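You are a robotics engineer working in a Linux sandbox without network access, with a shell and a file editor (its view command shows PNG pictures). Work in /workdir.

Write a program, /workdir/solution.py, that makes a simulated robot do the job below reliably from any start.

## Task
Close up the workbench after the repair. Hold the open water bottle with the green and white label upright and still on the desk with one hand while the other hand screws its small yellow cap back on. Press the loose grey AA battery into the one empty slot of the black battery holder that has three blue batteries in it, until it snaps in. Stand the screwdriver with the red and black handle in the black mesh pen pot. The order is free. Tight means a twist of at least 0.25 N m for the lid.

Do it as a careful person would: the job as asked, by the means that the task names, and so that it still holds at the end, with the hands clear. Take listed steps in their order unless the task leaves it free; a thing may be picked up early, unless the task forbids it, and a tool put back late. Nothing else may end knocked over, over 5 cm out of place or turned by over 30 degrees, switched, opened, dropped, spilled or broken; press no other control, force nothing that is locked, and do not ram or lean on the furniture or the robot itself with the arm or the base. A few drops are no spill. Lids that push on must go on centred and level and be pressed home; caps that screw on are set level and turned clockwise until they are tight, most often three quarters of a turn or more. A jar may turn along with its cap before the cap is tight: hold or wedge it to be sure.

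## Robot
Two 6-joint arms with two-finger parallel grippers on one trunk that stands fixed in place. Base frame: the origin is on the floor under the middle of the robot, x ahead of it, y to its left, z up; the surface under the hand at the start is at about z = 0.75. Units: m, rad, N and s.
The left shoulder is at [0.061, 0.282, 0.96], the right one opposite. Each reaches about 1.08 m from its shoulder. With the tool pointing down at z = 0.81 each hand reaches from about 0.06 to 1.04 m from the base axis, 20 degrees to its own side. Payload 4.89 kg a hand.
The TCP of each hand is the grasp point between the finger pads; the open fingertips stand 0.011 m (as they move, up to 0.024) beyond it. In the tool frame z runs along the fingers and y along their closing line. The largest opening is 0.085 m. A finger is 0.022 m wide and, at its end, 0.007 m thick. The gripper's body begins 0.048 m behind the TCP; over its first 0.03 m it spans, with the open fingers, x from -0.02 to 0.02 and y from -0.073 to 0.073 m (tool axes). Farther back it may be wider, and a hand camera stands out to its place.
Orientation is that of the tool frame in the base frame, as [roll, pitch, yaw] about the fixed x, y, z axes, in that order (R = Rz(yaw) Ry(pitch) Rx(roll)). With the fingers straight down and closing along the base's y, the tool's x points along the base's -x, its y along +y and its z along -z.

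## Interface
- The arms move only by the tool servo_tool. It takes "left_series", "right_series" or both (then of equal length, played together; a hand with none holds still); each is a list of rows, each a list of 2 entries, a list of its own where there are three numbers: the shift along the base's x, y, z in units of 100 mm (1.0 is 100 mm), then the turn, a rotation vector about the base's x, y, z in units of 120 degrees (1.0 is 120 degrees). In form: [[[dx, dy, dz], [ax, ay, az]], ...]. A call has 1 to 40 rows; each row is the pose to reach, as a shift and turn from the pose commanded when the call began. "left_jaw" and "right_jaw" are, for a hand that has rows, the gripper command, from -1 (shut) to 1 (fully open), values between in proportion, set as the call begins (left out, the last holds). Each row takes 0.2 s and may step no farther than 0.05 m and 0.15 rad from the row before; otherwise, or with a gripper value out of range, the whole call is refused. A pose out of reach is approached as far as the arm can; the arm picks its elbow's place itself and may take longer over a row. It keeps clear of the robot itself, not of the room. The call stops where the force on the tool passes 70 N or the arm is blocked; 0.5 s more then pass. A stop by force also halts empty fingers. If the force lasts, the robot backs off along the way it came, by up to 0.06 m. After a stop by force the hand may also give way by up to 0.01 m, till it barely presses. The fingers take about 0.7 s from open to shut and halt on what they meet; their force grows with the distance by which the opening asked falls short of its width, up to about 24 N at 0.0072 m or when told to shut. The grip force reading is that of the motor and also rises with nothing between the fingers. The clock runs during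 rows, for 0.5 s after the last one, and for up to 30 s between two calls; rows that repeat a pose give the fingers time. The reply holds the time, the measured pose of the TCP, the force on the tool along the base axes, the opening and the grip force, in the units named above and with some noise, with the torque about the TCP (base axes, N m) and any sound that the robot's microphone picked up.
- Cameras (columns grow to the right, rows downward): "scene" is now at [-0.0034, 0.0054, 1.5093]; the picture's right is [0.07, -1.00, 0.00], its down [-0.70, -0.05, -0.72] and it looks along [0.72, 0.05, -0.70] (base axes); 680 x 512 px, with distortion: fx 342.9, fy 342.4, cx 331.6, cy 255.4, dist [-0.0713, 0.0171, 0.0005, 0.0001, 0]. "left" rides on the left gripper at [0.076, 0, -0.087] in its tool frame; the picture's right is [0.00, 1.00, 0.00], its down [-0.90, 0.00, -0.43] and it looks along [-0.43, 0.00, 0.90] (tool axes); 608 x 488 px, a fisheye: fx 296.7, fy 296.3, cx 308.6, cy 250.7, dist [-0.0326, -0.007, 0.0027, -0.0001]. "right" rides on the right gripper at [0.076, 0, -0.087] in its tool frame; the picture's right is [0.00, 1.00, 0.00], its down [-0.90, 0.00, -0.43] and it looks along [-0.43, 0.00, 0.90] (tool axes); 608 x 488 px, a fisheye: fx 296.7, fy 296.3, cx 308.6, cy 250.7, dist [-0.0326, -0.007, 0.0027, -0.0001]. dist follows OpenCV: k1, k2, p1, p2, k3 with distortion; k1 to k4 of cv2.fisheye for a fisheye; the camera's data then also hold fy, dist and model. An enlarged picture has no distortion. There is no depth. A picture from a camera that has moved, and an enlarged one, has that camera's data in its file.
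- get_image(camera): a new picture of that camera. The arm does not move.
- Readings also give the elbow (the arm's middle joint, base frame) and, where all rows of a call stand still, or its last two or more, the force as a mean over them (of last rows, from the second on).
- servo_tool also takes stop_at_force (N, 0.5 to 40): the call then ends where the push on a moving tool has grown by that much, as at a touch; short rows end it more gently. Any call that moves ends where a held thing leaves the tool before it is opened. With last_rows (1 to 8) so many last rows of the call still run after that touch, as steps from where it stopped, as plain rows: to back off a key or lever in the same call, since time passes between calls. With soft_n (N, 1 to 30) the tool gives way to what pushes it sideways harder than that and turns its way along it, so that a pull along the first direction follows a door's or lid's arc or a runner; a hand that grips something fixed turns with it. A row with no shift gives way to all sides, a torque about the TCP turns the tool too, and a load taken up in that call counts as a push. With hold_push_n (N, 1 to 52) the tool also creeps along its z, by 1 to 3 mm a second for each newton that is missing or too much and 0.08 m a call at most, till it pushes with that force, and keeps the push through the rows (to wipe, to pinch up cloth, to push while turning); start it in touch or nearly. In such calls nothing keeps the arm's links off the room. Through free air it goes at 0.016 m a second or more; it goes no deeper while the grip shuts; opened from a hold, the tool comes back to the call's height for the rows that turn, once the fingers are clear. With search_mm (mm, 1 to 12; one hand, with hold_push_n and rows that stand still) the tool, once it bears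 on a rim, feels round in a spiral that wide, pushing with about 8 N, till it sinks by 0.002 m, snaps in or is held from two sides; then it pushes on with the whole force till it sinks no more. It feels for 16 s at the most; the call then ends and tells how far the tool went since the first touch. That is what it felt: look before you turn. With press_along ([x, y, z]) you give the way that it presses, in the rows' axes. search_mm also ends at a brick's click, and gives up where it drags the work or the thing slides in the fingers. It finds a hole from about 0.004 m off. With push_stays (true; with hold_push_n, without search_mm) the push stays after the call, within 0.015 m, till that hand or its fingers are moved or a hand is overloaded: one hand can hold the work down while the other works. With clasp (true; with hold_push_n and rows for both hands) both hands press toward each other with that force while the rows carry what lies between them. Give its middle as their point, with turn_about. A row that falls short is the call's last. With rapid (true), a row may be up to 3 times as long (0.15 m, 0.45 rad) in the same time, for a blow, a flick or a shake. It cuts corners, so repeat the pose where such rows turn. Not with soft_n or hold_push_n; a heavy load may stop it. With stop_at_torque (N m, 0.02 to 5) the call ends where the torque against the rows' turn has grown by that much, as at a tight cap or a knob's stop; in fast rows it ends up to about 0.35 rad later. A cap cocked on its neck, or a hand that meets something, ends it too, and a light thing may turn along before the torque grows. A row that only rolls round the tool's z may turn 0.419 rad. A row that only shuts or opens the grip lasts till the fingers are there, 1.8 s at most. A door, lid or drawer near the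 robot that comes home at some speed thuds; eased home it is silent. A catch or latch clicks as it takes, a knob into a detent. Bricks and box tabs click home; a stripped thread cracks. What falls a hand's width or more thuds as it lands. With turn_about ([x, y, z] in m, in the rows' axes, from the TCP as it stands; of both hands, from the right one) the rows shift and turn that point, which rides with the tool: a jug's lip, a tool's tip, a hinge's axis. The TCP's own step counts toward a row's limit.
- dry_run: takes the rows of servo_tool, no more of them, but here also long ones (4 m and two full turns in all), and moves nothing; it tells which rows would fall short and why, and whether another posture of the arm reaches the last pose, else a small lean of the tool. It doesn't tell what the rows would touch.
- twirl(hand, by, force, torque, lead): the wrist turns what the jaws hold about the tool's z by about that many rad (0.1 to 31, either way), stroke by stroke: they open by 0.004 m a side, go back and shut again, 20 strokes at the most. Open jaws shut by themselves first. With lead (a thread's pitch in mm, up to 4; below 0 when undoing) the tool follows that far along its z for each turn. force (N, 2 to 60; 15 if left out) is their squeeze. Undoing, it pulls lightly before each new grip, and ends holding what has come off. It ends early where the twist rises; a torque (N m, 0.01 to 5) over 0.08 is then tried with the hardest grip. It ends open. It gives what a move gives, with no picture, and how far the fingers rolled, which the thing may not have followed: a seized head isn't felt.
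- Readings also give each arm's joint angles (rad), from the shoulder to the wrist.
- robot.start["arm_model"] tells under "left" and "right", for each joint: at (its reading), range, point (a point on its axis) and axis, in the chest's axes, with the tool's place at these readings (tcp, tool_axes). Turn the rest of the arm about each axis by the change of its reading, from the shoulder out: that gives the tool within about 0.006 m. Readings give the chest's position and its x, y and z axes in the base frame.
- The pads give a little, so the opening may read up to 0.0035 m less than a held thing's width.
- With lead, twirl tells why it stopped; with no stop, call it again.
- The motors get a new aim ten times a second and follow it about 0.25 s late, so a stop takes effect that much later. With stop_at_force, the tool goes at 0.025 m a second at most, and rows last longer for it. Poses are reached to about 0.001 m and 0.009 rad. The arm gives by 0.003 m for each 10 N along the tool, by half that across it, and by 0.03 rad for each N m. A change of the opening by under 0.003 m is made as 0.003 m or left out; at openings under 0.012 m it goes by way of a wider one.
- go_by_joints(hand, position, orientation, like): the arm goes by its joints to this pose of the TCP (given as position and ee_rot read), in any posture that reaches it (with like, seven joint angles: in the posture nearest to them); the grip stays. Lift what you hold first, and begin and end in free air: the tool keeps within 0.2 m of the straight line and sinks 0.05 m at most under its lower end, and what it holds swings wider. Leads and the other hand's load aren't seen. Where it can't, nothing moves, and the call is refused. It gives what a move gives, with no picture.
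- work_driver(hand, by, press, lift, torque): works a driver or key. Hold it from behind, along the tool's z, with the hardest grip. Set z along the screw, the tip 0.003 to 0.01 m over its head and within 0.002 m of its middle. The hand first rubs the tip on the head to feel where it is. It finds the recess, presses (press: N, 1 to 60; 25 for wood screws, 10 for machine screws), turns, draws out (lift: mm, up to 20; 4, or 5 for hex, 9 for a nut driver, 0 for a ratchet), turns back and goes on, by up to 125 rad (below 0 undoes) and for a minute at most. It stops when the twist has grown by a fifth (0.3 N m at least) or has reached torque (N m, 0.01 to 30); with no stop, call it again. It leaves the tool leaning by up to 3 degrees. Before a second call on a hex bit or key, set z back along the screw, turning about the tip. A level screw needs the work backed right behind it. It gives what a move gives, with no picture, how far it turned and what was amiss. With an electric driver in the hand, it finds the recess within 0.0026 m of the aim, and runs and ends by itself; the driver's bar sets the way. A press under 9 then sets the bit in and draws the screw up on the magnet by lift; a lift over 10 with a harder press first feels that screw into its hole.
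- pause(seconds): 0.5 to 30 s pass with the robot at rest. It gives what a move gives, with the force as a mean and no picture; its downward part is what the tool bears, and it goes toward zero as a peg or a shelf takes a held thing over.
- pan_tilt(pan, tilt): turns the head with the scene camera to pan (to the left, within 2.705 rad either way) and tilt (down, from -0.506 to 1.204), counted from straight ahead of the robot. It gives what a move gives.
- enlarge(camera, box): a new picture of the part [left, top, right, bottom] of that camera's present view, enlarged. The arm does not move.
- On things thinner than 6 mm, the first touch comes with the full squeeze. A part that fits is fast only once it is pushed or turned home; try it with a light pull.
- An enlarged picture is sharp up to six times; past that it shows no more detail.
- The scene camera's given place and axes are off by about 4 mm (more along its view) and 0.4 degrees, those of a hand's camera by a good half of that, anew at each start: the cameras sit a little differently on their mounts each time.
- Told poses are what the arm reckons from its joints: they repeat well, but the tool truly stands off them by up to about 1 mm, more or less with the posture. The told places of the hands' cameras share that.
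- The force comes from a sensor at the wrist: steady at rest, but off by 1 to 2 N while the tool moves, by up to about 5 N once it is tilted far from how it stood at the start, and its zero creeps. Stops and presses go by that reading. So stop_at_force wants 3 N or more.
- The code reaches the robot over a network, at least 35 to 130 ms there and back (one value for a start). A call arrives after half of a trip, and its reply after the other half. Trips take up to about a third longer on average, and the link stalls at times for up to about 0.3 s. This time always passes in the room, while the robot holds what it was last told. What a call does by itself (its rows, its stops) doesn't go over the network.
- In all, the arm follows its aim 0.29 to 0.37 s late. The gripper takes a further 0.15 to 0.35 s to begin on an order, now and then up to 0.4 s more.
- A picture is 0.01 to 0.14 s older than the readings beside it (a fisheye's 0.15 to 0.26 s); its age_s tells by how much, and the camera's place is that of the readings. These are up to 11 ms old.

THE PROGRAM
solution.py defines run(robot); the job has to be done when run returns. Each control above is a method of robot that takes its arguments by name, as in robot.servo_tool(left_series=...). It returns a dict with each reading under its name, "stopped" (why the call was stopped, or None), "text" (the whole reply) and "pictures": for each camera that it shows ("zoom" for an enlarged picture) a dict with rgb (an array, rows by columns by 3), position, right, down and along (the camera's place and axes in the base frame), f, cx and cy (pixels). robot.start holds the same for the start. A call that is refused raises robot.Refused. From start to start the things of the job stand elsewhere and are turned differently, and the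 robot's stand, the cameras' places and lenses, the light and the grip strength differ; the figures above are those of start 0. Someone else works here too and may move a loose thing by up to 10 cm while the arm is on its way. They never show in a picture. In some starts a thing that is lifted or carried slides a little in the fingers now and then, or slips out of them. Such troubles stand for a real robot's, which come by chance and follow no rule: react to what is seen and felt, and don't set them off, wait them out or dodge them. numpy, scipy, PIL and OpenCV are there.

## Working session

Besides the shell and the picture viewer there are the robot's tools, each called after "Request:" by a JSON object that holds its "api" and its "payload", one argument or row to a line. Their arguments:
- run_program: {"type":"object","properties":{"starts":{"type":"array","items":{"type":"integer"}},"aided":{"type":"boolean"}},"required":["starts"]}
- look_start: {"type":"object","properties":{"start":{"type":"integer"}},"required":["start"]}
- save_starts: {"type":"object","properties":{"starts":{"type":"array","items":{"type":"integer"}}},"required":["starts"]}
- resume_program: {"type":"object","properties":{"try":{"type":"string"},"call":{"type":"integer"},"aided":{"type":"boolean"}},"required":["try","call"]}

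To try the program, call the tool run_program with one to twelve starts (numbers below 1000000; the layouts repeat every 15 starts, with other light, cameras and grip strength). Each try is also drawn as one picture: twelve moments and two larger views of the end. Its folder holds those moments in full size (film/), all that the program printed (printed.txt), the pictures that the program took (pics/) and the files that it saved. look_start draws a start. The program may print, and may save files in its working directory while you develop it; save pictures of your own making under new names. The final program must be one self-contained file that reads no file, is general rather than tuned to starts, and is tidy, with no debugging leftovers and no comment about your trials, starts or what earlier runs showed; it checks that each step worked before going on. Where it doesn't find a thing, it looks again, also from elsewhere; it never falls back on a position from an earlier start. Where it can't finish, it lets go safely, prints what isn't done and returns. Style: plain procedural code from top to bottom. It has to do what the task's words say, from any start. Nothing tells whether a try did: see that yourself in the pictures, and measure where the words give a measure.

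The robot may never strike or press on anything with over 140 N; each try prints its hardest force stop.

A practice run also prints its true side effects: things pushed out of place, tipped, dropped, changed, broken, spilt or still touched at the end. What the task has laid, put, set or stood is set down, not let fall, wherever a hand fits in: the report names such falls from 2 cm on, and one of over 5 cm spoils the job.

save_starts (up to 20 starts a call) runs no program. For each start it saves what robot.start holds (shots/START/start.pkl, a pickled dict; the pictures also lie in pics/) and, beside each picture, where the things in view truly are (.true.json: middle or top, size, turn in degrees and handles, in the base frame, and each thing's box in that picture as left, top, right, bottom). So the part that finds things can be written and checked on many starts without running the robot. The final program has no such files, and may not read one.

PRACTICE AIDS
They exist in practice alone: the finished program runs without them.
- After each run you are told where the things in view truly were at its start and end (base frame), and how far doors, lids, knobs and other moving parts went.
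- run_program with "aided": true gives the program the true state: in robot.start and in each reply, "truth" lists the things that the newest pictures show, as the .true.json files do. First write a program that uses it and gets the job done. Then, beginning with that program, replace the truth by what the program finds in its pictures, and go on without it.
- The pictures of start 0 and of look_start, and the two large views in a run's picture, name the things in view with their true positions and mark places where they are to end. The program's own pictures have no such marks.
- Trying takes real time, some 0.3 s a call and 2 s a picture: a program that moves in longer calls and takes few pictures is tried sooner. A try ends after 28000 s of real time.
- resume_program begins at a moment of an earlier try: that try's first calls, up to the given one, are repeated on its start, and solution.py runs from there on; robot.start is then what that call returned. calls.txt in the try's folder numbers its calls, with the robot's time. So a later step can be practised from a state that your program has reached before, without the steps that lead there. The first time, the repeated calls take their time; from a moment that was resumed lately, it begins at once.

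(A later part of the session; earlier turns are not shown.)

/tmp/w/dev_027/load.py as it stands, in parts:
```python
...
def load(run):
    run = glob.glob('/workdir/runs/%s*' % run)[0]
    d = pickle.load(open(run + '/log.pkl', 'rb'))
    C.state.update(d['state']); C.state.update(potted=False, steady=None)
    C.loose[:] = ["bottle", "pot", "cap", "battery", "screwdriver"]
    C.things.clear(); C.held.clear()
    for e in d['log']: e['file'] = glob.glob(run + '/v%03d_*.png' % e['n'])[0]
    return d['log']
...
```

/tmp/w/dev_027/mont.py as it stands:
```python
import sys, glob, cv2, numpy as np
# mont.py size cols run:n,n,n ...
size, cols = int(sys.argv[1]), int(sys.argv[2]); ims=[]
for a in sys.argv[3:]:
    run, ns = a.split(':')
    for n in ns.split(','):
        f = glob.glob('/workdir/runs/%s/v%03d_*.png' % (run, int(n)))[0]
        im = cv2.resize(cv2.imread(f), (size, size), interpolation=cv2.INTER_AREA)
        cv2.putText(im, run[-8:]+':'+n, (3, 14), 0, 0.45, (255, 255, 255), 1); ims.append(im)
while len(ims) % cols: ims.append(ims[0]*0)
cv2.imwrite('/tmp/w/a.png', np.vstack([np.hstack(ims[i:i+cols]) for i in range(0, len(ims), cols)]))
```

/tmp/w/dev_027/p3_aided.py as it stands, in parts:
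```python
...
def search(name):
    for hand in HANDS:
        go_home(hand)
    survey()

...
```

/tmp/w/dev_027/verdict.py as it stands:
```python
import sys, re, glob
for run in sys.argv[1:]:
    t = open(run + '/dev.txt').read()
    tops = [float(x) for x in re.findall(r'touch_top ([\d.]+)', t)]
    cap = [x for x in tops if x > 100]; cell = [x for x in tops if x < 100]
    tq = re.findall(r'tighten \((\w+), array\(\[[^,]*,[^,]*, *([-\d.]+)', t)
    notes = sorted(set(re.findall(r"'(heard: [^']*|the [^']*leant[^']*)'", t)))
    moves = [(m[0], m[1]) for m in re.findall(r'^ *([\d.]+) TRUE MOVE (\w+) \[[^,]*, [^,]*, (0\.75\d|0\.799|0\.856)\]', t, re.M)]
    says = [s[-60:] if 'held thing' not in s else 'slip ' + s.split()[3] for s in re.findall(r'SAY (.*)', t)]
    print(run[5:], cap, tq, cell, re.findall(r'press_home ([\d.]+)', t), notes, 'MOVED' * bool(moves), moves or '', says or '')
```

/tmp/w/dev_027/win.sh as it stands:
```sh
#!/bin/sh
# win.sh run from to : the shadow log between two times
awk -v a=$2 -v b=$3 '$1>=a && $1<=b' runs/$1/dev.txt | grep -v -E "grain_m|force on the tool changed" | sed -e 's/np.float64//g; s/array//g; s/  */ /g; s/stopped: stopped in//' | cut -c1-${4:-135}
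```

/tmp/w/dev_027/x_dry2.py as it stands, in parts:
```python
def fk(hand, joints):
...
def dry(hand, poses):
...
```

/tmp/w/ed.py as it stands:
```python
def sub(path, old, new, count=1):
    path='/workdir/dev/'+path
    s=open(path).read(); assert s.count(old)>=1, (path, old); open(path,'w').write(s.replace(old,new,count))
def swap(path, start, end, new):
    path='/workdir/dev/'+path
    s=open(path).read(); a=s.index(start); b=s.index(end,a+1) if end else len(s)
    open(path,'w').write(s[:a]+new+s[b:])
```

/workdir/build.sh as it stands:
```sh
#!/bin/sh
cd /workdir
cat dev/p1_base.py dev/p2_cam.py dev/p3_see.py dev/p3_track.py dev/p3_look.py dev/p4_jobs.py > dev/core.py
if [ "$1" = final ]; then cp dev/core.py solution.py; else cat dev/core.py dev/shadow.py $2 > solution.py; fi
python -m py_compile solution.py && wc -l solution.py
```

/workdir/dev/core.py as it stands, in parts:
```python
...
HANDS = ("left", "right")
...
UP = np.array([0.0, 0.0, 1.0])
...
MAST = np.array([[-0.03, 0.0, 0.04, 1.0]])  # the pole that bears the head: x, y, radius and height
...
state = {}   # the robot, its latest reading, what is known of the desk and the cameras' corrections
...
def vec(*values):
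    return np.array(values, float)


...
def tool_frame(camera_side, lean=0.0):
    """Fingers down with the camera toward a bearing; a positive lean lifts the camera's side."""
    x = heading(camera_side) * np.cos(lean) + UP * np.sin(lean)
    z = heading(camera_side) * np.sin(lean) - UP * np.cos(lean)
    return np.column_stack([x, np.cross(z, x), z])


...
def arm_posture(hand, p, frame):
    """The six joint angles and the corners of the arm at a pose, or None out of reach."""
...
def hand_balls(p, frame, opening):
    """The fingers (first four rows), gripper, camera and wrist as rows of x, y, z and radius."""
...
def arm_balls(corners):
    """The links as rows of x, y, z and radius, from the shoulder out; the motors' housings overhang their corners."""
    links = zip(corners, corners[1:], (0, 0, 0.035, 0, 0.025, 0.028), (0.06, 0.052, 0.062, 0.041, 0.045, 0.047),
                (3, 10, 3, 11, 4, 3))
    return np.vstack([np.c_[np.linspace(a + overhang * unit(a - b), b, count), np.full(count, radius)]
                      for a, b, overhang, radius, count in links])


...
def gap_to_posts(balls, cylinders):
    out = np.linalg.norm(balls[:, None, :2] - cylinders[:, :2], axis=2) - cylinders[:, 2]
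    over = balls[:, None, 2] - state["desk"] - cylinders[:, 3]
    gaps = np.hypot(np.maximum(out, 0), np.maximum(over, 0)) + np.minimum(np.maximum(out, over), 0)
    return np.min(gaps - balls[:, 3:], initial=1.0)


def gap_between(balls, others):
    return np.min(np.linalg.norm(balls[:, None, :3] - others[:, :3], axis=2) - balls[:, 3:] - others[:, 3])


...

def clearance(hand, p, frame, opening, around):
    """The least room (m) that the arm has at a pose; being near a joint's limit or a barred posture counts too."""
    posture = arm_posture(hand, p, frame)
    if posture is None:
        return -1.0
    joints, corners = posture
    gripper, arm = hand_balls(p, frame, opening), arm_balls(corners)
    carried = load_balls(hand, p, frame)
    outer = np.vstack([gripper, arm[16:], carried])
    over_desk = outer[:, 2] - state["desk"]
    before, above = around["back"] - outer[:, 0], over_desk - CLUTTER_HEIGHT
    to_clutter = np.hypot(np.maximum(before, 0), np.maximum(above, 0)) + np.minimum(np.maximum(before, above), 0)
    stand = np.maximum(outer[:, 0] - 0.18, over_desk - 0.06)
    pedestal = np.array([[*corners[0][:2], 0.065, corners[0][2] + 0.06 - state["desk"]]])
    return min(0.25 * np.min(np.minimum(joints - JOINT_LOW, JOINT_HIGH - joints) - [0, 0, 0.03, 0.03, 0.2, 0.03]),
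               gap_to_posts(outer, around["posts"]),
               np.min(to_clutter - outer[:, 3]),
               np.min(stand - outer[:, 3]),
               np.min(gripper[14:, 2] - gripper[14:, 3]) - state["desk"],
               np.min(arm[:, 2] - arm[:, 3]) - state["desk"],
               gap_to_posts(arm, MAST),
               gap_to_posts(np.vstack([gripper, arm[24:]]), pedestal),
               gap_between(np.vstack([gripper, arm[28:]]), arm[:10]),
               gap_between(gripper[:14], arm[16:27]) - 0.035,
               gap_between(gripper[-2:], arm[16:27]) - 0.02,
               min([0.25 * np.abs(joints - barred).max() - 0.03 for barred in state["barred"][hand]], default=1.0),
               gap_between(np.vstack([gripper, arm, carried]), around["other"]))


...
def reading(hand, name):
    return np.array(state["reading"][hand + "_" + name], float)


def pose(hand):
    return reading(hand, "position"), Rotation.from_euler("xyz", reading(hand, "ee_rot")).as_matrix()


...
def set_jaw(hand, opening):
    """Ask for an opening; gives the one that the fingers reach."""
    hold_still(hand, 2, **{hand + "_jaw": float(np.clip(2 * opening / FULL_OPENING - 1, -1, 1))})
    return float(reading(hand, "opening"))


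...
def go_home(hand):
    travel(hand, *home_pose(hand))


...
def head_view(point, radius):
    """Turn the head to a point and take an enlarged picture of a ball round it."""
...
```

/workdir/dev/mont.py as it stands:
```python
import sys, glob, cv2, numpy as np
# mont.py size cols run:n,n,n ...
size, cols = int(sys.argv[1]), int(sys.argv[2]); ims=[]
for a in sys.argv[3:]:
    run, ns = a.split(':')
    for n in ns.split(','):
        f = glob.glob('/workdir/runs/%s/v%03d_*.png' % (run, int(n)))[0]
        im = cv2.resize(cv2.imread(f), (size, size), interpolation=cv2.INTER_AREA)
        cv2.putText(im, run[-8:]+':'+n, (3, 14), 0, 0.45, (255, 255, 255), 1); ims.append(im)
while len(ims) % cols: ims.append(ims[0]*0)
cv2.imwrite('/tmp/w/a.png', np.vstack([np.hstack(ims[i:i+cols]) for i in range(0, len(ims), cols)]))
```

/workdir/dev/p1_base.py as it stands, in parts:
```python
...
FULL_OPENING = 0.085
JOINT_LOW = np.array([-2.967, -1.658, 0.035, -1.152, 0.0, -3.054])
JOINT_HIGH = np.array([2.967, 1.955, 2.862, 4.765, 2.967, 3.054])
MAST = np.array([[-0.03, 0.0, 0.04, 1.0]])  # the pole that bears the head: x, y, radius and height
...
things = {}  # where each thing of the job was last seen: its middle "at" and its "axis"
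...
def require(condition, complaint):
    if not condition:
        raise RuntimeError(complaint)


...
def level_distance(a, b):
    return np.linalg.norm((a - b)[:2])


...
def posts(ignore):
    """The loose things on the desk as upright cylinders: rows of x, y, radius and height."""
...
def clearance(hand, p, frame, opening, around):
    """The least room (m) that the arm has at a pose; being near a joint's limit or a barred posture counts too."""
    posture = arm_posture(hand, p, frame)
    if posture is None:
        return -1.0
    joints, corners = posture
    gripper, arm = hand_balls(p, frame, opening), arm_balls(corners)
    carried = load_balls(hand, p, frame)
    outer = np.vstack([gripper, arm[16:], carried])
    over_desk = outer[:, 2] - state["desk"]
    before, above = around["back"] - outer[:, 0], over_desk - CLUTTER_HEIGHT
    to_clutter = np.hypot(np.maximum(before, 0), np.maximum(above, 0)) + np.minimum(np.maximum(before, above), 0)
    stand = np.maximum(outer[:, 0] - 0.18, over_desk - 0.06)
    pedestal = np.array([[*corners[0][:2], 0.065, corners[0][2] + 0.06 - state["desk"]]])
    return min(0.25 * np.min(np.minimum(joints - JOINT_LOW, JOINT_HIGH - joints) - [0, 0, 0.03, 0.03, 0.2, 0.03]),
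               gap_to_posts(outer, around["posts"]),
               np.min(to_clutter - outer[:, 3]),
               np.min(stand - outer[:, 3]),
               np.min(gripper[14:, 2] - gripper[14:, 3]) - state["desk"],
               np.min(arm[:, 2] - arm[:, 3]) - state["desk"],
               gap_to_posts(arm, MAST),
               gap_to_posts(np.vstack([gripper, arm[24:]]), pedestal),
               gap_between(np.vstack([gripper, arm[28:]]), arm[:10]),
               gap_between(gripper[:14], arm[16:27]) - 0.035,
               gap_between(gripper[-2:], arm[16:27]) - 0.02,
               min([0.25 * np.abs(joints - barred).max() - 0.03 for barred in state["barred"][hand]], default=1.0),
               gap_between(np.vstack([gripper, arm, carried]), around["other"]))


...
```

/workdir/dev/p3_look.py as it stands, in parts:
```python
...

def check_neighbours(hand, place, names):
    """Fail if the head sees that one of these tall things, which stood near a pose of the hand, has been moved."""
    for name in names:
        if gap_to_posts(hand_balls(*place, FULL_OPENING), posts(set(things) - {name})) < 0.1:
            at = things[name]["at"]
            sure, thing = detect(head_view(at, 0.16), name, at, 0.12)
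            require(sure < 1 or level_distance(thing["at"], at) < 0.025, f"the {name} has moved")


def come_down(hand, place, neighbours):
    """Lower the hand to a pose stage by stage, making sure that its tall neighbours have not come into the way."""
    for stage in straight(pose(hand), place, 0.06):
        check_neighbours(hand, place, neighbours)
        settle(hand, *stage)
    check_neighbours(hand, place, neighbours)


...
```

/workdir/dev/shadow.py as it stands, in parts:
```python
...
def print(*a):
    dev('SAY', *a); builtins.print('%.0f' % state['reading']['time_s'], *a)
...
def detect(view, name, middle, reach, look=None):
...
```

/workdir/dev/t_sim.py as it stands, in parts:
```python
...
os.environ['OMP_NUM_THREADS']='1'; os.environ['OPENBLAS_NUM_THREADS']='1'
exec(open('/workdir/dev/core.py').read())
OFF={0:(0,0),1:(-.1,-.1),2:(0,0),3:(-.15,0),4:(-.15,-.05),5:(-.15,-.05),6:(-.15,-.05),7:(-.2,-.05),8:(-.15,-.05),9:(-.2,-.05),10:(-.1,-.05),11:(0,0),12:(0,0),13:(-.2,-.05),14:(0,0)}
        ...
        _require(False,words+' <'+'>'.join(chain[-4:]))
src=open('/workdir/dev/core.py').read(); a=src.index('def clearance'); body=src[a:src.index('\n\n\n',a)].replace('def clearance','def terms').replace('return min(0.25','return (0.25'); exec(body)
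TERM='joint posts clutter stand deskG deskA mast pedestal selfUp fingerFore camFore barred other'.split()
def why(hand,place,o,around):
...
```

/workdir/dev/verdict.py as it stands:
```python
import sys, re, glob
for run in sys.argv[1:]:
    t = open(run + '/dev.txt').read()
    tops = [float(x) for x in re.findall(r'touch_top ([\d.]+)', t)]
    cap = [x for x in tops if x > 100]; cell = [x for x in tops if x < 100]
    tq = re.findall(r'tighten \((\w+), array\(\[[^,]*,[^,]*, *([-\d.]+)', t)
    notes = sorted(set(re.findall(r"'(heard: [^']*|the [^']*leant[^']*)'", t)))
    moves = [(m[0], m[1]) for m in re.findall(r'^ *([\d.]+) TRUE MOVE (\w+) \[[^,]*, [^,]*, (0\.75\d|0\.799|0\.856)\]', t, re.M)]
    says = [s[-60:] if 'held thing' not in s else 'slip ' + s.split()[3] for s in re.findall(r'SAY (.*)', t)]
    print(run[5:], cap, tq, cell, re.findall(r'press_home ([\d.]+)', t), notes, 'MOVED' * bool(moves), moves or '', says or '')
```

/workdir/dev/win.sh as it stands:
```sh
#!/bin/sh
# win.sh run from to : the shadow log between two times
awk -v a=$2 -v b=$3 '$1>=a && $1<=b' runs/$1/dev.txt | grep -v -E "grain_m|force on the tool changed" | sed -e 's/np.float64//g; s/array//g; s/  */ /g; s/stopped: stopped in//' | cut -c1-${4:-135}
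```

```bash
cd /workdir && python dev/verdict.py runs/029_* | cut -c1-260; for n in bottle pot; do echo $n; grep -h "HEAD.* $n" runs/029_*/dev.txt | awk '{print $6, $8, $10,$11,$12,$13}' | tr -d '[]' | python -c "
import sys,numpy as np
r=np.array([[float(x) for x in l.split()] for l in sys.stdin])
free=r[:,2:].min(1)>30
print(len(r),'free',free.sum())
print(' free: sure pct',np.percentile(r[free,0],[0,5,25,50,100]),'off',np.percentile(r[free,1],[50,90,100]))
print(' hidden:',[(a,int(b),int(min(c,d))) for a,b,c,d in r[~free].tolist()])
print(' free but weak/off:',[(a,int(b),int(min(c,d))) for a,b,c,d in r[free].tolist() if a<1 or b>15])
"; done; dev/win.sh 029_start126 405 460 170
```

```text
029_start120 [218.7, 216.1] [('True', '0.35')] [24.8] ['10.6'] ['heard: snap']   
029_start121 [219.3, 216.1] [('True', '0.37')] [23.3] ['10.1'] ['heard: snap']   
029_start122 [220.3, 217.6] [('True', '0.36')] [23.9] ['10.5'] ['heard: snap']   
029_start124 [219.0, 216.2] [('True', '0.34')] [24.0] ['11.6'] ['heard: snap']   
029_start126 [219.5, 216.6] [('True', '0.36')] [23.2] ['10.8'] ['heard: snap']   ['stand the screwdriver in the pot: the right hand fell short.']
029_start127 [219.6, 216.3] [('True', '0.36')] [23.9] ['11.5'] ['heard: snap']   
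029_start129 [219.3, 216.6] [('True', '0.34')] [23.9] ['12.1'] ['heard: snap']   
029_start130 [219.6, 216.6] [('True', '0.34')] [24.0] ['10.3'] ['heard: snap']   
029_start131 [219.6, 216.8] [('True', '0.35')] [25.0] ['11.2'] ['heard: snap']   
029_start132 [219.8, 216.8] [('True', '0.34')] [24.0] ['9.8'] ['heard: snap']   ['slip fit']
bottle
79 free 55
 free: sure pct [1.67  1.67  1.865 1.99  4.62 ] off [ 5.1  9.7 13.1]
 hidden: [(0.68, 135, -27), (0.69, 135, -17), (0.67, 135, -21), (1.26, 1, -13), (3.22, 2, -13), (0.42, 4, -6), (0.36, 75, -15), (0.27, 102, -34), (0.54, 79, -33), (3.3, 5, -34), (2.04, 5, 17), (1.37, 10, -4), (0.0, 86, -29), (0.01, 134, -29), (0.29, 17, -37), (3.89, 2, 17), (3.82, 2, 14), (3.83, 2, 14), (4.61, 2, 14), (0.49, 126, -21), (0.46, 126, -14), (0.49, 126, -12), (0.35, 122, -37), (0.42, 122, -20)]
 free but weak/off: []
pot
45 free 20
 free: sure pct [0.69  0.861 1.45  1.525 2.11 ] off [ 6.25 11.3  11.3 ]
 hidden: [(1.12, 6, 7), (0.48, 6, -5), (0.21, 133, -9), (0.17, 118, -27), (0.2, 86, -19), (0.23, 36, -32), (0.27, 86, -30), (0.25, 105, -24), (0.33, 120, 0), (0.4, 11, -10), (0.27, 86, -36), (0.25, 138, -39), (0.26, 87, -39), (0.38, 10, -25), (0.4, 7, -11), (0.4, 10, -6), (0.87, 8, -22), (0.55, 4, -16), (0.41, 27, -12), (0.33, 66, -33), (0.47, 133, -28), (0.64, 11, 26), (1.44, 10, 21), (0.98, 10, 2), (0.19, 14, -8)]
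 free but weak/off: [(0.87, 11, 68), (0.87, 11, 47), (0.94, 11, 39), (0.69, 11, 31)]
 405.6 press_home 10.8
 405.6 fit_battery DONE cpu 58
 419.2 plan_grasp ('left', 'room 0.007', ([ 0.52, -0.1 , -0.85]), ([0.84, 0.22, 0.49]))
 419.2 plan_pot ('left', 'room 0.020', ([-0.21, -0.72, -0.66]), ([ 0.3 , 0.59, -0.75]))
 419.2 plan_grasp ('right', 'room 0.010', ([ 0.66, -0.06, -0.75]), ([0.74, 0.24, 0.63]))
 419.2 plan_pot ('right', 'room 0.030', ([ 0.51, -0.38, -0.77]), ([-0.71, 0.32, -0.63]))
 425.6 find v46 r capped reach 0.140 sure 0.01 err [ 6.7 -107. ] 0.0
 425.6 find v46 r pot reach 0.010 sure 2.24 err [0.3 1.1] 0.0
 425.6 find v46 r screwdriver reach 0.080 sure 2.03 err [0.2 0.2] -1.5
 425.6 plan_grasp ('right', 'room 0.001', ([ 0.64, 0.08, -0.77]), ([0.76, 0.1 , 0.64]))
 440.8 find v47 s pot reach 0.120 sure 0.40 err [-11.1 -1. ] 0.0
 440.8 HEAD v47 pot sure 0.40 off 11.6 gaps [ 22.4 -10. ]
 445.0 find v48 s pot reach 0.120 sure 0.27 err [75.7 44.2] 0.0
 445.0 HEAD v48 pot sure 0.27 off 86.8 gaps [ -4.3 -36. ]
 447.8 SAY Could not yet stand the screwdriver in the pot: the right hand fell short.
```

```bash
cd /workdir && dev/win.sh 029_start126 440 560 150 | grep -v "find v"; awk '$2>425 && $2<455' runs/029_start126/calls.txt | tr '\n' ';'; python - <<'E'
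import pickle,sys,numpy as np
sys.path.insert(0,'dev')
import core as c
np.set_printoptions(precision=3,suppress=True)
L=pickle.load(open('runs/029_start126/log.pkl','rb'))
for e in L['log'][46:50]:
    p,fr=e['poses']['right']; print(e['n'],e['tag'],p,fr[:,2],c.arm_posture('right',p,fr)[0])
E
python dev/mont.py 400 3 029_start126:46,47,48
```

```text
 440.8 HEAD v47 pot sure 0.40 off 11.6 gaps [ 22.4 -10. ]
 445.0 HEAD v48 pot sure 0.27 off 86.8 gaps [ -4.3 -36. ]
 447.8 SAY Could not yet stand the screwdriver in the pot: the right hand fell short.
 493.6 plan_grasp ('left', 'room 0.007', ([ 0.52, -0.1 , -0.85]), ([0.84, 0.22, 0.49]))
 493.6 plan_pot ('left', 'room 0.021', ([-0.21, -0.72, -0.66]), ([ 0.3 , 0.59, -0.75]))
 493.6 plan_grasp ('right', 'room 0.011', ([ 0.66, -0.06, -0.75]), ([0.74, 0.24, 0.63]))
 493.6 plan_pot ('right', 'room 0.030', ([ 0.51, -0.38, -0.77]), ([-0.71, 0.32, -0.63]))
 513.3 plan_grasp ('right', 'room 0.013', ([ 0.66, -0.07, -0.75]), ([0.74, 0.23, 0.63]))
 528.6 HEAD v56 pot sure 0.25 off 138.3 gaps [-14.5 -39.3]
 532.9 HEAD v57 pot sure 0.26 off 87.3 gaps [-39.9 -24. ]
 537.1 HEAD v58 pot sure 0.38 off 10.9 gaps [-25.3 -6.4]
 541.4 HEAD v59 pot sure 0.40 off 7.3 gaps [-11. 21.6]
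 545.6 HEAD v60 pot sure 0.40 off 10.3 gaps [ 4. -6.2]
 555.9 feel_towards (False, ([ 0. , 0. , -0.1]), 'tip', (1.1), 'held', None)
 559.4 follow v64 screwdriver slid [-0.1 0. 0.1] -0.4 deg roll 0 q 0.99 elev -0.4 err [-0.3 0. -0.4] tilt 1 at [0.421, -0.17, 0.784]
187 425.6 s servo_tool;188 425.7 s enlarge;189 434.8 s servo_tool;190 439.2 s servo_tool;191 440.8 s pan_tilt;192 440.8 s enlarge;193 443.9 s servo_tool;194 445.0 s pan_tilt;195 445.1 s enlarge;196 447.8 s servo_tool;197 449.4 s servo_tool;198 451.9 s servo_tool;46 look_down [ 0.422 -0.171  1.111] [ 0.002 -0.001 -1.   ] [ 0.294 -0.172  1.81   1.64   1.572  0.293]
47 check_neighbours [ 0.331 -0.182  1.01 ] [ 0.637  0.082 -0.766] [ 0.505 -0.521  2.611  2.753  1.81  -2.849]
48 check_neighbours [ 0.331 -0.182  0.96 ] [ 0.637  0.082 -0.766] [ 0.506 -0.366  2.709  3.005  1.81  -2.848]
49 look_down [ 0.44 -0.46  1.15] [ 0.002  0.    -1.   ] [-0.464 -0.32   1.818  1.5    1.57  -0.468]
```

View /tmp/w/a.png

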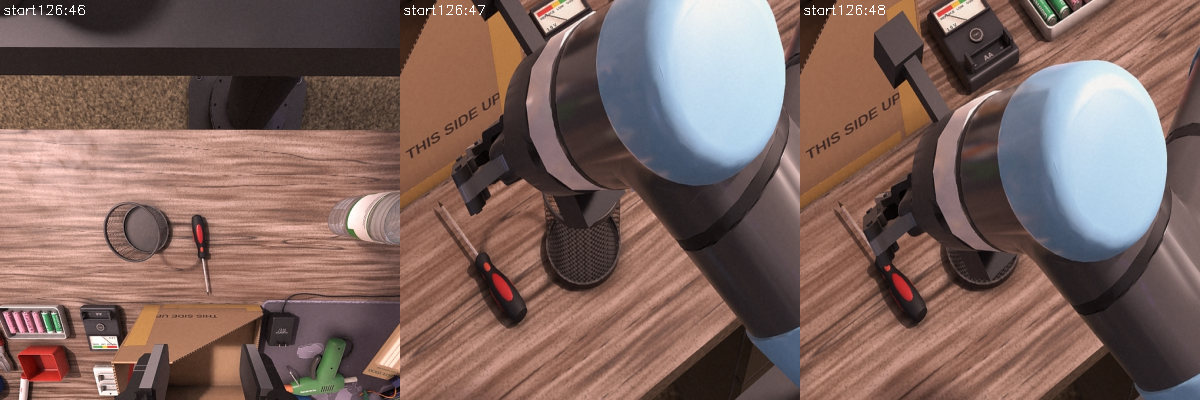

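```bash
cd /workdir && cat dev/core.py > solution.py && cat >> solution.py <<'E'

def run(robot):
    state.update(robot=robot, reading=robot.start, desk=0.75)
    print(pose("right")[0], reading("right", "joint angles"))
    r = robot.dry_run(right_series=[[[0, 0, -0.1 * k], [0, 0, 0]] for k in range(1, 19)])
    print(r["text"][:1500])
    r = robot.servo_tool(right_series=[[[0, 0, -0.1 * k], [0, 0, 0]] for k in range(1, 6)], stop_at_force=6)
    print(r["text"][:900])
E
```

```text
(no output)
```

Request:
{"api": "resume_program", "payload": {
  "try": "029_start126",
  "call": 195
}}

```text
start 126: the program ran to its end; ended at 448 s after 2 calls; force stops 0; side effects: none; picture: runs/030_start126/film.png
truly, at the start (base frame, m): water bottle middle [0.353, 0.085, 0.856], turned 97.0 degrees; spare holder's second slot middle [0.772, 0.323, 0.76], turned 122.0 degrees; cross-head screwdriver middle [0.421, -0.171, 0.759], turned -171.0 degrees; pen pot middle [0.375, -0.273, 0.799], turned 139.0 degrees; far flywheel middle [0.68, 0.525, 0.902], turned to -0.0 degrees (shut 0.0, open 360.0); near flywheel middle [0.575, 0.524, 0.9], turned to -0.0 degrees (shut 0.0, open 360.0); jumper wire middle [0.565, 0.441, 0.83]; jumper wire middle [0.557, 0.457, 0.833]; launcher turret middle [0.628, 0.633, 0.974], turned to 0.0 degrees (shut 0.0, open 30.0); sensor lead middle [0.636, 0.414, 0.78]; sensor lead middle [0.634, 0.414, 0.78]; sensor lead middle [0.632, 0.414, 0.78]; sensor lead middle [0.629, 0.414, 0.779]; jumper wire middle [0.579, 0.498, 0.81]; target box middle [0.633, -0.17, 0.851], turned -90.0 degrees; jumper wire middle [0.596, 0.34, 0.762]
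truly, at the end (base frame, m): water bottle middle [0.353, 0.084, 0.856], turned 98.0 degrees; spare holder's second slot middle [0.772, 0.322, 0.76], turned 122.0 degrees; cross-head screwdriver middle [0.421, -0.171, 0.759], turned -171.0 degrees; pen pot middle [0.375, -0.273, 0.799], turned 139.0 degrees; lid middle [0.353, 0.084, 0.96], turned 11.0 degrees; near flywheel middle [0.575, 0.524, 0.9], turned to -0.0 degrees (shut 0.0, open 360.0); launcher turret middle [0.628, 0.633, 0.974], turned to 0.0 degrees (shut 0.0, open 30.0); target box middle [0.633, -0.17, 0.851], turned -90.0 degrees; 9 volt adapter middle [0.572, -0.005, 0.776], turned -90.0 degrees; jumper wire middle [0.557, 0.457, 0.833]; test button middle [0.566, -0.385, 0.771], slid to -0.0 (shut 0.0, open 0.002); jumper wire middle [0.565, 0.441, 0.83]; far flywheel middle [0.68, 0.525, 0.902], turned to -0.0 degrees (shut 0.0, open 360.0); battery tester middle [0.575, -0.385, 0.767], turned -90.0 degrees; tester needle middle [0.6, -0.376, 0.772], turned to 0.0 degrees (shut 0.0, open 84.0); jumper wire middle [0.579, 0.498, 0.81]
truly, parts that move: far flywheel turns from 0 (shut) to 360 (open) degrees: -0 at the start, -0 to -0 on the way, -0 at the end; near flywheel turns from 0 (shut) to 360 (open) degrees: -0 at the start, -0 to -0 on the way, -0 at the end; launcher turret turns from 0 (shut) to 30 (open) degrees: 0 at the start, 0 to 0 on the way, 0 at the end; test button slides from 0 (shut) to 2 (open) mm: -0 at the start, -0 to -0 on the way, -0 at the end; tape measure hook slides from 0 (shut) to 58 (open) mm: -0 at the start, -0 to -0 on the way, -0 at the end; tape measure lock slides from 0 (shut) to 8 (open) mm: 0 at the start, 0 to 0 on the way, 0 at the end; tester needle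 turns from 0 (shut) to 84 (open) degrees: 0 at the start, 0 to 0 on the way, 0 at the end
[ 0.3311 -0.1827  0.9595] [ 0.506 -0.367  0.     2.709  3.004  1.812 -2.847]
right hand would fall short: row 5, 6, 7, 8, 9, 10, 11, 12, 13, 14, 15, 16, 17, 18 (row 5: the arm would meet the robot's body; short by 0.009 m and 0.0 rad; no clear posture reaches the last pose from here; it does with the tool turned by [0.192, 0.035, 0.175] rad about the base axes)
time_s: 447.7
left_position: [0.4398, 0.4597, 1.1505]
left_ee_rot: [3.136, -0.002, 3.14]
left_force: [0.0, -0.7, -0.4]
left_torque: [0.13, -0.01, -0.02]
left_opening: 0.0
left_grip_force: 20.8
left_joint angles: [-0.459, -0.318, 0.0, 1.815, 1.497, 1.576, -0.461]
left_elbow: [-0.056, 0.3549, 1.3639]
right_position: [0.3308, -0.1824, 0.9177]
right_ee_rot: [3.14, -0.698, 0.129]
right_force: [0.3, 0.4, 2.3]
right_torque: [-0.04, 0.19, 0.0]
right_opening: 0.0408
right_grip_force: 0.1
right_joint angles: [0.508, -0.168, 0.0, 2.775, 3.269, 1.812, -2.847]
right_elbow: [-0.005, -0.448, 1.3791]
right hand out of reach, approached as far as the arm can: row 5 (row 5: the arm would meet the robot's body; short by 0.009 m and 0.0 rad)
right joints allow a turn about the tool's z of: [5.76, -0.175]
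chest position: [-0.0, -0.0001, 0.9601]
chest axes: [[1.0, 0.0, 0.0], [0.0, 1.0, 0.0], [0.0, 0.0, 1.0]]
```

```bash
cd /workdir && cat > /tmp/w/terms.py <<'E'
import numpy as np
src=open('/workdir/dev/core.py').read(); exec(src)
a=src.index('def clearance'); exec(src[a:src.index('\n\n\n',a)].replace('def clearance','def terms').replace('return min(0.25','return (0.25'))
TERM='joint posts clutter stand deskG deskA mast pedestal selfUp fingerFore camFore barred other'.split()
state.update(desk=0.75,back=5,barred={'left':[],'right':[]},potted=False)
AROUND={'posts':np.zeros((0,4)),'back':5,'other':np.array([[5,5,5,0.1]])}
def show(hand,p,fr,o=0.041):
    t=terms(hand,p,fr,o,AROUND); print(np.round(p,3),np.round(arm_posture(hand,p,fr)[0],2),{k:round(float(v)*1000) for k,v in zip(TERM,t) if v<0.06})
E
python - <<'E'
exec(open('/tmp/w/terms.py').read())
fr=Rotation.from_euler('xyz',[3.14,-0.698,0.129]).as_matrix()
for z in (1.01,0.96,0.9177,0.90,0.87,0.84,0.81): show('right',vec(0.3308,-0.1824,z),fr)
print(np.round(arm_posture('right',vec(0.3308,-0.1824,0.9177),fr)[1],3))
E
ls dev /tmp/w | tr '\n' ' '
```

```text
[ 0.331 -0.182  1.01 ] [ 0.51 -0.52  2.61  2.75  1.81 -2.85] {'joint': 44}
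[ 0.331 -0.182  0.96 ] [ 0.51 -0.37  2.71  3.    1.81 -2.85] {'joint': 31, 'pedestal': 47, 'selfUp': 40}
[ 0.331 -0.182  0.918] [ 0.51 -0.17  2.77  3.27  1.81 -2.85] {'joint': 14, 'pedestal': 25, 'selfUp': 17}
[ 0.331 -0.182  0.9  ] [ 0.51 -0.06  2.8   3.4   1.81 -2.85] {'joint': 9, 'pedestal': 21, 'selfUp': 9}
[ 0.331 -0.182  0.87 ] [ 0.51  0.15  2.82  3.63  1.81 -2.85] {'joint': 2, 'pedestal': 18, 'selfUp': 1}
[ 0.331 -0.182  0.84 ] [ 0.51  0.38  2.84  3.88  1.81 -2.85] {'joint': -1, 'pedestal': 21, 'selfUp': 1}
[ 0.331 -0.182  0.81 ] [ 0.51  0.61  2.83  4.1   1.81 -2.85] {'joint': 1, 'stand': 43, 'pedestal': 21, 'selfUp': 8}
[[ 0.06  -0.42   0.96 ]
 [-0.006 -0.302  0.96 ]
 [-0.067 -0.336  1.379]
 [-0.002 -0.454  1.379]
 [ 0.173 -0.357  1.042]
 [ 0.107 -0.239  1.042]
 [ 0.177 -0.202  1.103]]
/tmp/w: a.png b1.py d1.py d2.py dev_027 e1.py e2.py e3.py e4.py e5.py ed.py f1 f2 final_027.py fit.py fit2.py h1.py k1.py o1 o2 r1.py s1 s2 share.py simall.sh terms.py variants.py wood.py  dev: brief.sh core.py data.py lib0.py load.py mont.py p1_base.py p2_cam.py p3_aided.py p3_look.py p3_see.py p3_track.py p4_jobs.py shadow.py t_flip.py t_ik.py t_moves.py t_plan.py t_redetect.py t_sim.py t_stats.py t_track.py verdict.py win.sh x_dry.py x_dry2.py x_head.py 
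```

```bash
cd /workdir && cat dev/x_dry2.py; ls runs | grep -v -E "^02[4-9]" | tail -12
```

```text
def fk(hand, joints):
    s = SIDE[hand]; swing = -s * joints[0]; ahead, across = heading(swing), heading(swing + np.pi / 2)
    shoulder = vec(0.06, 0.42 * s, 0.96)
    fore = shoulder + 0.425 * (ahead * np.sin(joints[1]) + UP * np.cos(joints[1])) + 0.392 * (ahead * np.sin(joints[1] + joints[2]) + UP * np.cos(joints[1] + joints[2]))
    pitch = joints[1] + joints[2] - joints[3]
    link = ahead * np.cos(pitch) - UP * np.sin(pitch)
    frame = frame_of(hand, joints)
    return fore + 0.1 * link - 0.134 * s * across + 0.242 * frame[:, 2], frame


def dry(hand, poses):
    p0, frame0 = pose(hand)
    rows = []
    for p, frame in poses:
        v = Rotation.from_matrix(frame @ frame0.T).as_rotvec()
        rows.append([((p - p0) / 0.1).tolist(), (v / np.radians(120)).tolist()])
    return state["robot"].dry_run(**{hand + "_series": rows})


def run(robot):
    import pickle, time
    state.update(robot=robot, reading=robot.start, desk=0.75, back=0.45, steady=None, potted=False)
    go_home("right"); go_home("left")
    out = []
    hand = "left"
    rng = np.random.default_rng(int(abs(robot.start["left_position"][0]) * 1e4))
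    t0 = time.time()
    for k in range(150):
        if k % 25 == 0:
            set_jaw(hand, rng.choice([0.085, 0.085, 0.05, 0.02]))
        j0 = arm_posture(hand, *pose(hand))[0]
        j = vec(0.1, 0.25, rng.uniform(1.5, 2.45), rng.uniform(1.8, 4.3) if k % 3 else rng.uniform(-0.9, 1.8), 1.57, rng.uniform(-2.9, 2.9))
        js = [j0 + (j - j0) * f / 12 for f in range(1, 13)]
        js += [np.r_[j[:4], q5, j[5]] for q5 in np.linspace(1.65, 2.9, 28)]
        try:
            text = dry(hand, [fk(hand, x) for x in js])["text"]
        except robot.Refused as e:
            text = "REFUSED " + str(e)
        out.append((float(reading(hand, "opening")), js, text))
        pickle.dump(out, open("dry.pkl", "wb"))
        if time.time() - t0 > 400: break
    builtins.print(len(out), time.time() - t0)
021_start47
021_start49
021_start52
021_start54
021_start56
021_start58
022_start58
023_start0
023_start1
023_start2
023_start6
030_start126
```

```bash
cd /workdir && python - <<'E'
s=open('dev/x_dry2.py').read()
s=s[:s.index('def run')]+'''def run(robot):
    import pickle, time
    state.update(robot=robot, reading=robot.start, desk=0.75, back=0.45, steady=None, potted=False, barred={h: [] for h in HANDS})
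    go_home("right"); go_home("left")
    out, hand = [], "left"
    rng = np.random.default_rng(int(abs(robot.start["left_position"][0]) * 1e4))
    around = {"posts": np.zeros((0, 4)), "back": 5, "other": np.array([[5, 5, 5, 0.1]])}
    set_jaw(hand, 0.05)
    t0 = time.time()
    while len(out) < 260 and time.time() - t0 < 600:
        frame = tool_frame(rng.uniform(0, 6.3), np.radians(rng.choice([0, 15, 25, 40, 40, 50, 50, 62, 70, 76]))) * (1 if rng.random() < 0.6 else vec(-1, -1, 1))
        top = vec(rng.uniform(0.2, 0.5), rng.uniform(-0.15, 0.65), 1.13)
        down = [(top - 0.0125 * k * UP, frame) for k in range(29)]
        T = [terms(hand, *x, 0.05, around) for x in down[::2]]
        if np.isscalar(T[0]) or min(T[0]) < 0.03: continue
        n = next((i for i, t in enumerate(T) if np.isscalar(t) or min(t[0] + 0.005, t[4], t[5], t[9], t[10]) < 0), len(T))
        if min(min(t[3], t[6], t[7], t[8]) for t in T[:n]) > 0.03: continue
        j0, j = arm_posture(hand, *pose(hand))[0], arm_posture(hand, top, frame)[0]
        way = [fk(hand, j0 + (j - j0) * f / 11) for f in range(1, 12)]
        if min(clearance(hand, *x, 0.05, around) for x in way) < 0.03: continue
        rows = way + down[:2 * n - 1]
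        try:
            text = dry(hand, rows)["text"]
        except robot.Refused as e:
            text = "REFUSED " + str(e)
        out.append((rows, text))
        pickle.dump(out, open("dry.pkl", "wb"))
    print(len(out), time.time() - t0)
'''
core=open('dev/core.py').read(); a=core.index('def clearance')
terms=core[a:core.index('\n\n\n',a)].replace('def clearance','def terms').replace('return min(0.25','return (0.25')
open('dev/x_dry3.py','w').write(s)
open('solution.py','w').write(core+'\n\n'+terms+'\n'+s)
E
```

```text
(no output)
```

Request:
{"api": "run_program", "payload": {
  "starts": [0,6],
  "aided": true
}}

```text
start 0: the program ran to its end; ended at 47 s after 263 calls; force stops 0; side effects: none; picture: runs/031_start0/film.png
truly, at the start (base frame, m): water bottle middle [0.572, 0.132, 0.856], turned -77.0 degrees; spare holder's second slot middle [0.922, 0.373, 0.76], turned 122.0 degrees; cross-head screwdriver middle [0.52, -0.352, 0.759], turned 107.0 degrees; pen pot middle [0.589, -0.075, 0.799], turned -18.0 degrees; jumper wire middle [0.715, 0.491, 0.83]; jumper wire middle [0.707, 0.507, 0.833]; near flywheel middle [0.725, 0.574, 0.9], turned to -0.0 degrees (shut 0.0, open 360.0); adapter cord middle [0.655, 0.234, 0.752]; AA battery middle [0.57, 0.23, 0.757], turned -90.0 degrees; lid middle [0.51, -0.01, 0.756], turned -90.0 degrees; target box middle [0.783, -0.12, 0.851], turned -90.0 degrees; hot glue stick middle [0.768, 0.312, 0.763], turned -16.0 degrees; hot glue stick middle [0.771, 0.323, 0.763], turned -16.0 degrees; hot glue stick middle [0.774, 0.335, 0.763], turned -16.0 degrees; jumper wire middle [0.746, 0.39, 0.762]; opened glue stick pack middle [0.775, 0.349, 0.76], turned -106.0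 degrees
truly, at the end (base frame, m): water bottle middle [0.572, 0.132, 0.856], turned -77.0 degrees; spare holder's second slot middle [0.922, 0.373, 0.76], turned 122.0 degrees; cross-head screwdriver middle [0.52, -0.352, 0.759], turned 107.0 degrees; pen pot middle [0.589, -0.075, 0.799], turned -18.0 degrees; near flywheel middle [0.725, 0.574, 0.9], turned to -0.0 degrees (shut 0.0, open 360.0); jumper wire middle [0.707, 0.507, 0.833]; jumper wire middle [0.715, 0.491, 0.83]; launcher turret middle [0.778, 0.683, 0.974], turned to 0.0 degrees (shut 0.0, open 30.0)
truly, parts that move: near flywheel turns from 0 (shut) to 360 (open) degrees: -0 at the start, -0 to -0 on the way, -0 at the end; far flywheel turns from 0 (shut) to 360 (open) degrees: -0 at the start, -0 to -0 on the way, -0 at the end; launcher turret turns from 0 (shut) to 30 (open) degrees: 0 at the start, 0 to 0 on the way, 0 at the end
260 96.01441526412964

start 6: the program ran to its end; ended at 59 s after 263 calls; force stops 0; side effects: none; picture: runs/031_start6/film.png
truly, at the start (base frame, m): water bottle middle [0.353, 0.085, 0.856], turned 97.0 degrees; spare holder's second slot middle [0.772, 0.322, 0.76], turned 122.0 degrees; cross-head screwdriver middle [0.421, -0.171, 0.759], turned -171.0 degrees; pen pot middle [0.375, -0.273, 0.799], turned 139.0 degrees; target box middle [0.633, -0.17, 0.851], turned -90.0 degrees; near flywheel middle [0.576, 0.524, 0.9], turned to -0.0 degrees (shut 0.0, open 360.0); jumper wire middle [0.565, 0.441, 0.83]; jumper wire middle [0.557, 0.457, 0.833]; far flywheel middle [0.681, 0.524, 0.902], turned to -0.0 degrees (shut 0.0, open 360.0); test button middle [0.566, -0.385, 0.771], slid to -0.0 (shut 0.0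, open 0.002); hot glue stick middle [0.618, 0.261, 0.763], turned -16.0 degrees; hot glue stick middle [0.621, 0.273, 0.763], turned -16.0 degrees; hot glue stick middle [0.624, 0.285, 0.763], turned -16.0 degrees; battery tester middle [0.575, -0.385, 0.767], turned -90.0 degrees; jumper wire middle [0.596, 0.339, 0.762]; opened glue stick pack middle [0.625, 0.299, 0.76], turned -106.0 degrees
truly, at the end (base frame, m): water bottle middle [0.353, 0.085, 0.856], turned 97.0 degrees; spare holder's second slot middle [0.772, 0.322, 0.76], turned 122.0 degrees; cross-head screwdriver middle [0.421, -0.171, 0.759], turned -171.0 degrees; pen pot middle [0.375, -0.273, 0.799], turned 139.0 degrees; near flywheel middle [0.576, 0.524, 0.9], turned to -0.0 degrees (shut 0.0, open 360.0); launcher turret middle [0.628, 0.633, 0.974], turned to 0.0 degrees (shut 0.0, open 30.0); jumper wire middle [0.557, 0.457, 0.833]; jumper wire middle [0.565, 0.441, 0.83]; far flywheel middle [0.681, 0.524, 0.902], turned to -0.0 degrees (shut 0.0, open 360.0); jumper wire middle [0.579, 0.498, 0.81]; jumper wire middle [0.542, 0.45, 0.776]; jumper wire middle [0.534, 0.451, 0.763]; usb plug middle [0.553, 0.441, 0.767], turned -90.0 degrees; jumper wire middle [0.536, 0.481, 0.758]; test button middle [0.566, -0.385, 0.771], slid to -0.0 (shut 0.0, open 0.002); rechargeable AA battery middle [0.56, -0.48, 0.761], turned 0.0 degrees
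truly, parts that move: near flywheel turns from 0 (shut) to 360 (open) degrees: -0 at the start, -0 to -0 on the way, -0 at the end; far flywheel turns from 0 (shut) to 360 (open) degrees: -0 at the start, -0 to -0 on the way, -0 at the end; test button slides from 0 (shut) to 2 (open) mm: -0 at the start, -0 to -0 on the way, -0 at the end; launcher turret turns from 0 (shut) to 30 (open) degrees: 0 at the start, 0 to 0 on the way, 0 at the end
260 113.34894943237305
```

```bash
cd /workdir && ./build.sh >/dev/null; cat > /tmp/w/cal.py <<'E'
exec(open('/tmp/w/terms.py').read())
import pickle,re,collections
D=[x for s in (0,6) for x in pickle.load(open(f'/workdir/runs/031_start{s}/dry.pkl','rb'))]
OK=[];BAD=[];why=collections.Counter()
for rows,text in D:
    if 'REFUSED' in text: why['refused']+=1; continue
    m=re.search(r'\(row (\d+): ([^;]*);',text)
    k=int(m.group(1))-1 if m else len(rows)
    why[(m.group(2)[:50],k<11) if m else 'fine']+=1
    if k<11: continue
    OK+=rows[11:k]
    if m: BAD.append((rows[k],m.group(2)))
E
python - <<'E'
exec(open('/tmp/w/cal.py').read())
print(why)
TB=np.array([terms('left',*r,0.05,AROUND) for r,w in BAD])*1000
for i in (0,3,6,7,8,9,10):
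    sel=[k for k in range(len(TB)) if np.argmin(TB[k])==i]
    if sel: print(TERM[i],len(sel),np.round(np.percentile(TB[sel,i],[0,10,50,90,100])))
for k in np.argsort(-TB.min(1))[:22]: print(BAD[k][1][:28],end=' '); show('left',*BAD[k][0],0.05)
E
```

```text
Counter({'fine': 265, ("the arm would meet the robot's body", False): 222, ('joint 6 at its end (1 is at the shoulder)', True): 24, ('the arm would meet the other arm', False): 7, ('the arm would meet the other arm', True): 1, ("the arm can't take that pose from this posture", True): 1})
joint 84 [-5.  9. 11. 13. 25.]
stand 38 [-38. -30. -22.   7.  59.]
mast 4 [ 13.  19.  60.  96. 100.]
pedestal 1 [9. 9. 9. 9. 9.]
selfUp 102 [-1.  6. 11. 27. 32.]
the arm would meet the other [ 0.233 -0.15   0.967] [1.14 0.39 1.54 1.77 1.78 2.23] {}
the arm would meet the other [ 0.207 -0.116  0.955] [1.14 0.32 1.65 1.79 1.75 2.4 ] {}
the arm would meet the other [ 0.241 -0.019  0.892] [1.16 0.51 1.64 1.43 2.11 2.61] {'stand': 59, 'mast': 60}
the arm would meet the other [ 0.237 -0.143  1.005] [1.2  0.6  1.13 1.15 1.98 2.6 ] {'mast': 33}
the arm would meet the robot [0.201 0.601 1.042] [-2.36 -0.86  2.31  0.87  1.17 -2.61] {'selfUp': 32}
the arm would meet the robot [0.312 0.269 1.03 ] [-1.03 -0.67  2.48  0.71  0.85  0.33] {'mast': 43, 'selfUp': 32}
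the arm would meet the robot [0.23  0.56  1.055] [-2.15 -0.84  2.27  0.82  1.21 -2.68] {'selfUp': 31}
the arm would meet the robot [0.202 0.552 0.992] [-1.7  -0.84  2.39  1.31  1.47 -2.77] {'selfUp': 30}
the arm would meet the robot [0.328 0.381 1.005] [-1.25 -0.39  2.42  0.88  0.99 -2.9 ] {'joint': 31, 'selfUp': 29}
the arm would meet the robot [0.317 0.448 1.017] [-1.6  -0.81  2.42  0.88  1.04  0.52] {'mast': 48, 'selfUp': 28}
the arm would meet the robot [0.209 0.569 1.042] [-2.04 -0.53  2.24  0.87  1.29  0.24] {'selfUp': 28}
the arm would meet the robot [0.226 0.323 1.017] [-0.47 -0.88  2.34  1.22  1.45 -2.69] {'selfUp': 28}
the arm would meet the robot [0.225 0.365 1.017] [-0.56 -1.06  2.39  1.34  1.57  1.15] {'mast': 53, 'selfUp': 28}
the arm would meet the robot [0.263 0.391 1.017] [-0.95 -0.25  2.22  0.9   1.37  0.11] {'selfUp': 27}
the arm would meet the robot [0.224 0.538 1.005] [-1.64 -0.73  2.33  1.2   1.41 -2.79] {'joint': 57, 'selfUp': 27}
the arm would meet the robot [0.348 0.457 1.017] [-1.7  -0.79  2.49  0.78  0.87 -2.68] {'selfUp': 27}
the arm would meet the robot [0.253 0.319 1.042] [-0.86 -0.6   2.27  0.85  1.24  0.29] {'mast': 39, 'selfUp': 26}
the arm would meet the robot [0.258 0.268 0.98 ] [-0.54 -1.05  2.52  1.34  1.15 -1.87] {'selfUp': 26}
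the arm would meet the robot [0.235 0.595 1.017] [-2.3  -0.98  2.41  0.9   1.09 -2.46] {'selfUp': 25}
the arm would meet the robot [0.245 0.286 1.017] [-0.63 -0.53  2.31  0.96  1.22  0.31] {'mast': 55, 'selfUp': 25}
the arm would meet the robot [0.453 0.617 0.792] [-1.37  0.82  2.73  3.71  0.5   1.75] {'joint': 25, 'stand': 29, 'deskG': 51, 'pedestal': 46, 'selfUp': 39}
the arm would meet the robot [0.228 0.33  0.98 ] [-0.48 -0.32  2.29  1.1   1.47  0.08] {'selfUp': 24}
```

```bash
cd /workdir && python - <<'E'
exec(open('/tmp/w/cal.py').read())
BAD=[b for b in BAD if 'body' in b[1]]
def feats(p,fr):
    j,c=arm_posture('left',p,fr); g,a=hand_balls(p,fr,0.05),arm_balls(c)
    up=a[:10]
    return dict(q3=j[2],fing=gap_between(g[:14],up),body=gap_between(g[14:-2],up),cam=gap_between(g[-2:],up),wrist=gap_between(a[28:],up),
        stand=terms('left',p,fr,0.05,AROUND)[3],mast=gap_to_posts(a,MAST),ped=terms('left',p,fr,0.05,AROUND)[7])
FO=[feats(*r) for r in OK]; FB=[feats(*r) for r,w in BAD]
print(len(FO),len(FB))
print('q3 ok top',np.round(np.sort([f['q3'] for f in FO])[[-1,-5,-20,-50,-100]],3))
rest=[f for f in FB if f['q3']<2.76]; print('after q3',len(rest))
for k in ('fing','body','cam','wrist','stand','mast','ped'):
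    o=np.sort([f[k] for f in FO])*1000
    mine=[f[k]*1000 for f in rest if min(('fing','body','cam','wrist','stand','mast','ped'),key=lambda n:f[n])==k]
    print(k,'ok low',np.round(o[[0,5,20,50,100,200]]),'bad',len(mine),np.round(np.percentile(mine,[0,25,50,75,90,100])) if mine else '')
E
```

```text
11679 222
q3 ok top [2.791 2.786 2.781 2.776 2.772]
after q3 82
fing ok low [ 4. 19. 26. 30. 33. 40.] bad 41 [-1. 20. 23. 27. 29. 32.]
body ok low [ 7. 16. 33. 46. 59. 66.] bad 0 
cam ok low [ 3.  8. 24. 32. 46. 67.] bad 10 [ 3. 11. 15. 19. 22. 27.]
wrist ok low [ 9. 11. 13. 16. 19. 23.] bad 0 
stand ok low [-54. -29. -23. -18. -11.  -6.] bad 30 [-38. -27. -24. -18.  -1.  29.]
mast ok low [-7.  7. 18. 26. 30. 34.] bad 0 
ped ok low [ 9. 20. 22. 24. 28. 33.] bad 1 [9. 9. 9. 9. 9. 9.]
```

```bash
cd /workdir && python - <<'E'
import sys; sys.path.insert(0,'/tmp/w')
from ed import *
sub('p1_base.py','JOINT_HIGH = np.array([2.967, 1.955, 2.862, 4.765, 2.967, 3.054])','JOINT_HIGH = np.array([2.967, 1.955, 2.785, 4.765, 2.967, 3.054])  # the elbow stops short, where the arm meets itself')
sub('p1_base.py','''               gap_between(gripper[:14], arm[16:27]) - 0.035,
               gap_between(gripper[-2:], arm[16:27]) - 0.02,
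''','''               gap_between(gripper[:14], arm[:27]) - 0.035,
               gap_between(gripper[-2:], arm[:27]) - 0.025,
''')
swap('p3_look.py','def check_neighbours','def come_down','''def check_neighbours(hand, place, names):
    """Fail if the head sees that one of these tall things, near a pose of the hand, has been moved to a new spot."""
    for name in names:
        if gap_to_posts(hand_balls(*place, FULL_OPENING), posts(set(things) - {name})) < 0.1:
            at = things[name]["at"]
            sure, thing = detect(head_view(at, 0.16), name, at, 0.12)
            if sure > 1 and all(level_distance(thing["at"], spot) > 0.025 for spot in [at] + state["reported"]):
                state["reported"].append(thing["at"])
                require(False, f"the {name} has moved")


''')
sub('p4_jobs.py','steady=None, potted=False,\n','steady=None, potted=False, reported=[],\n')
E
./build.sh; python - <<'E'
exec(open('/tmp/w/cal.py').read())
BAD=[b for b in BAD if 'body' in b[1]]
cb=np.array([clearance('left',*r,0.05,AROUND) for r,w in BAD]); print((cb>0).sum(),len(cb),np.round(np.sort(cb)[-6:]*1000))
E
/tmp/w/simall.sh 0 420
```

```text
1621 solution.py
2 222 [-4. -3. -3. -1.  5.  9.]
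Still running in the background as job /tmp/bash_jobs.1000/416b6a149e9e (pid 8732).
```

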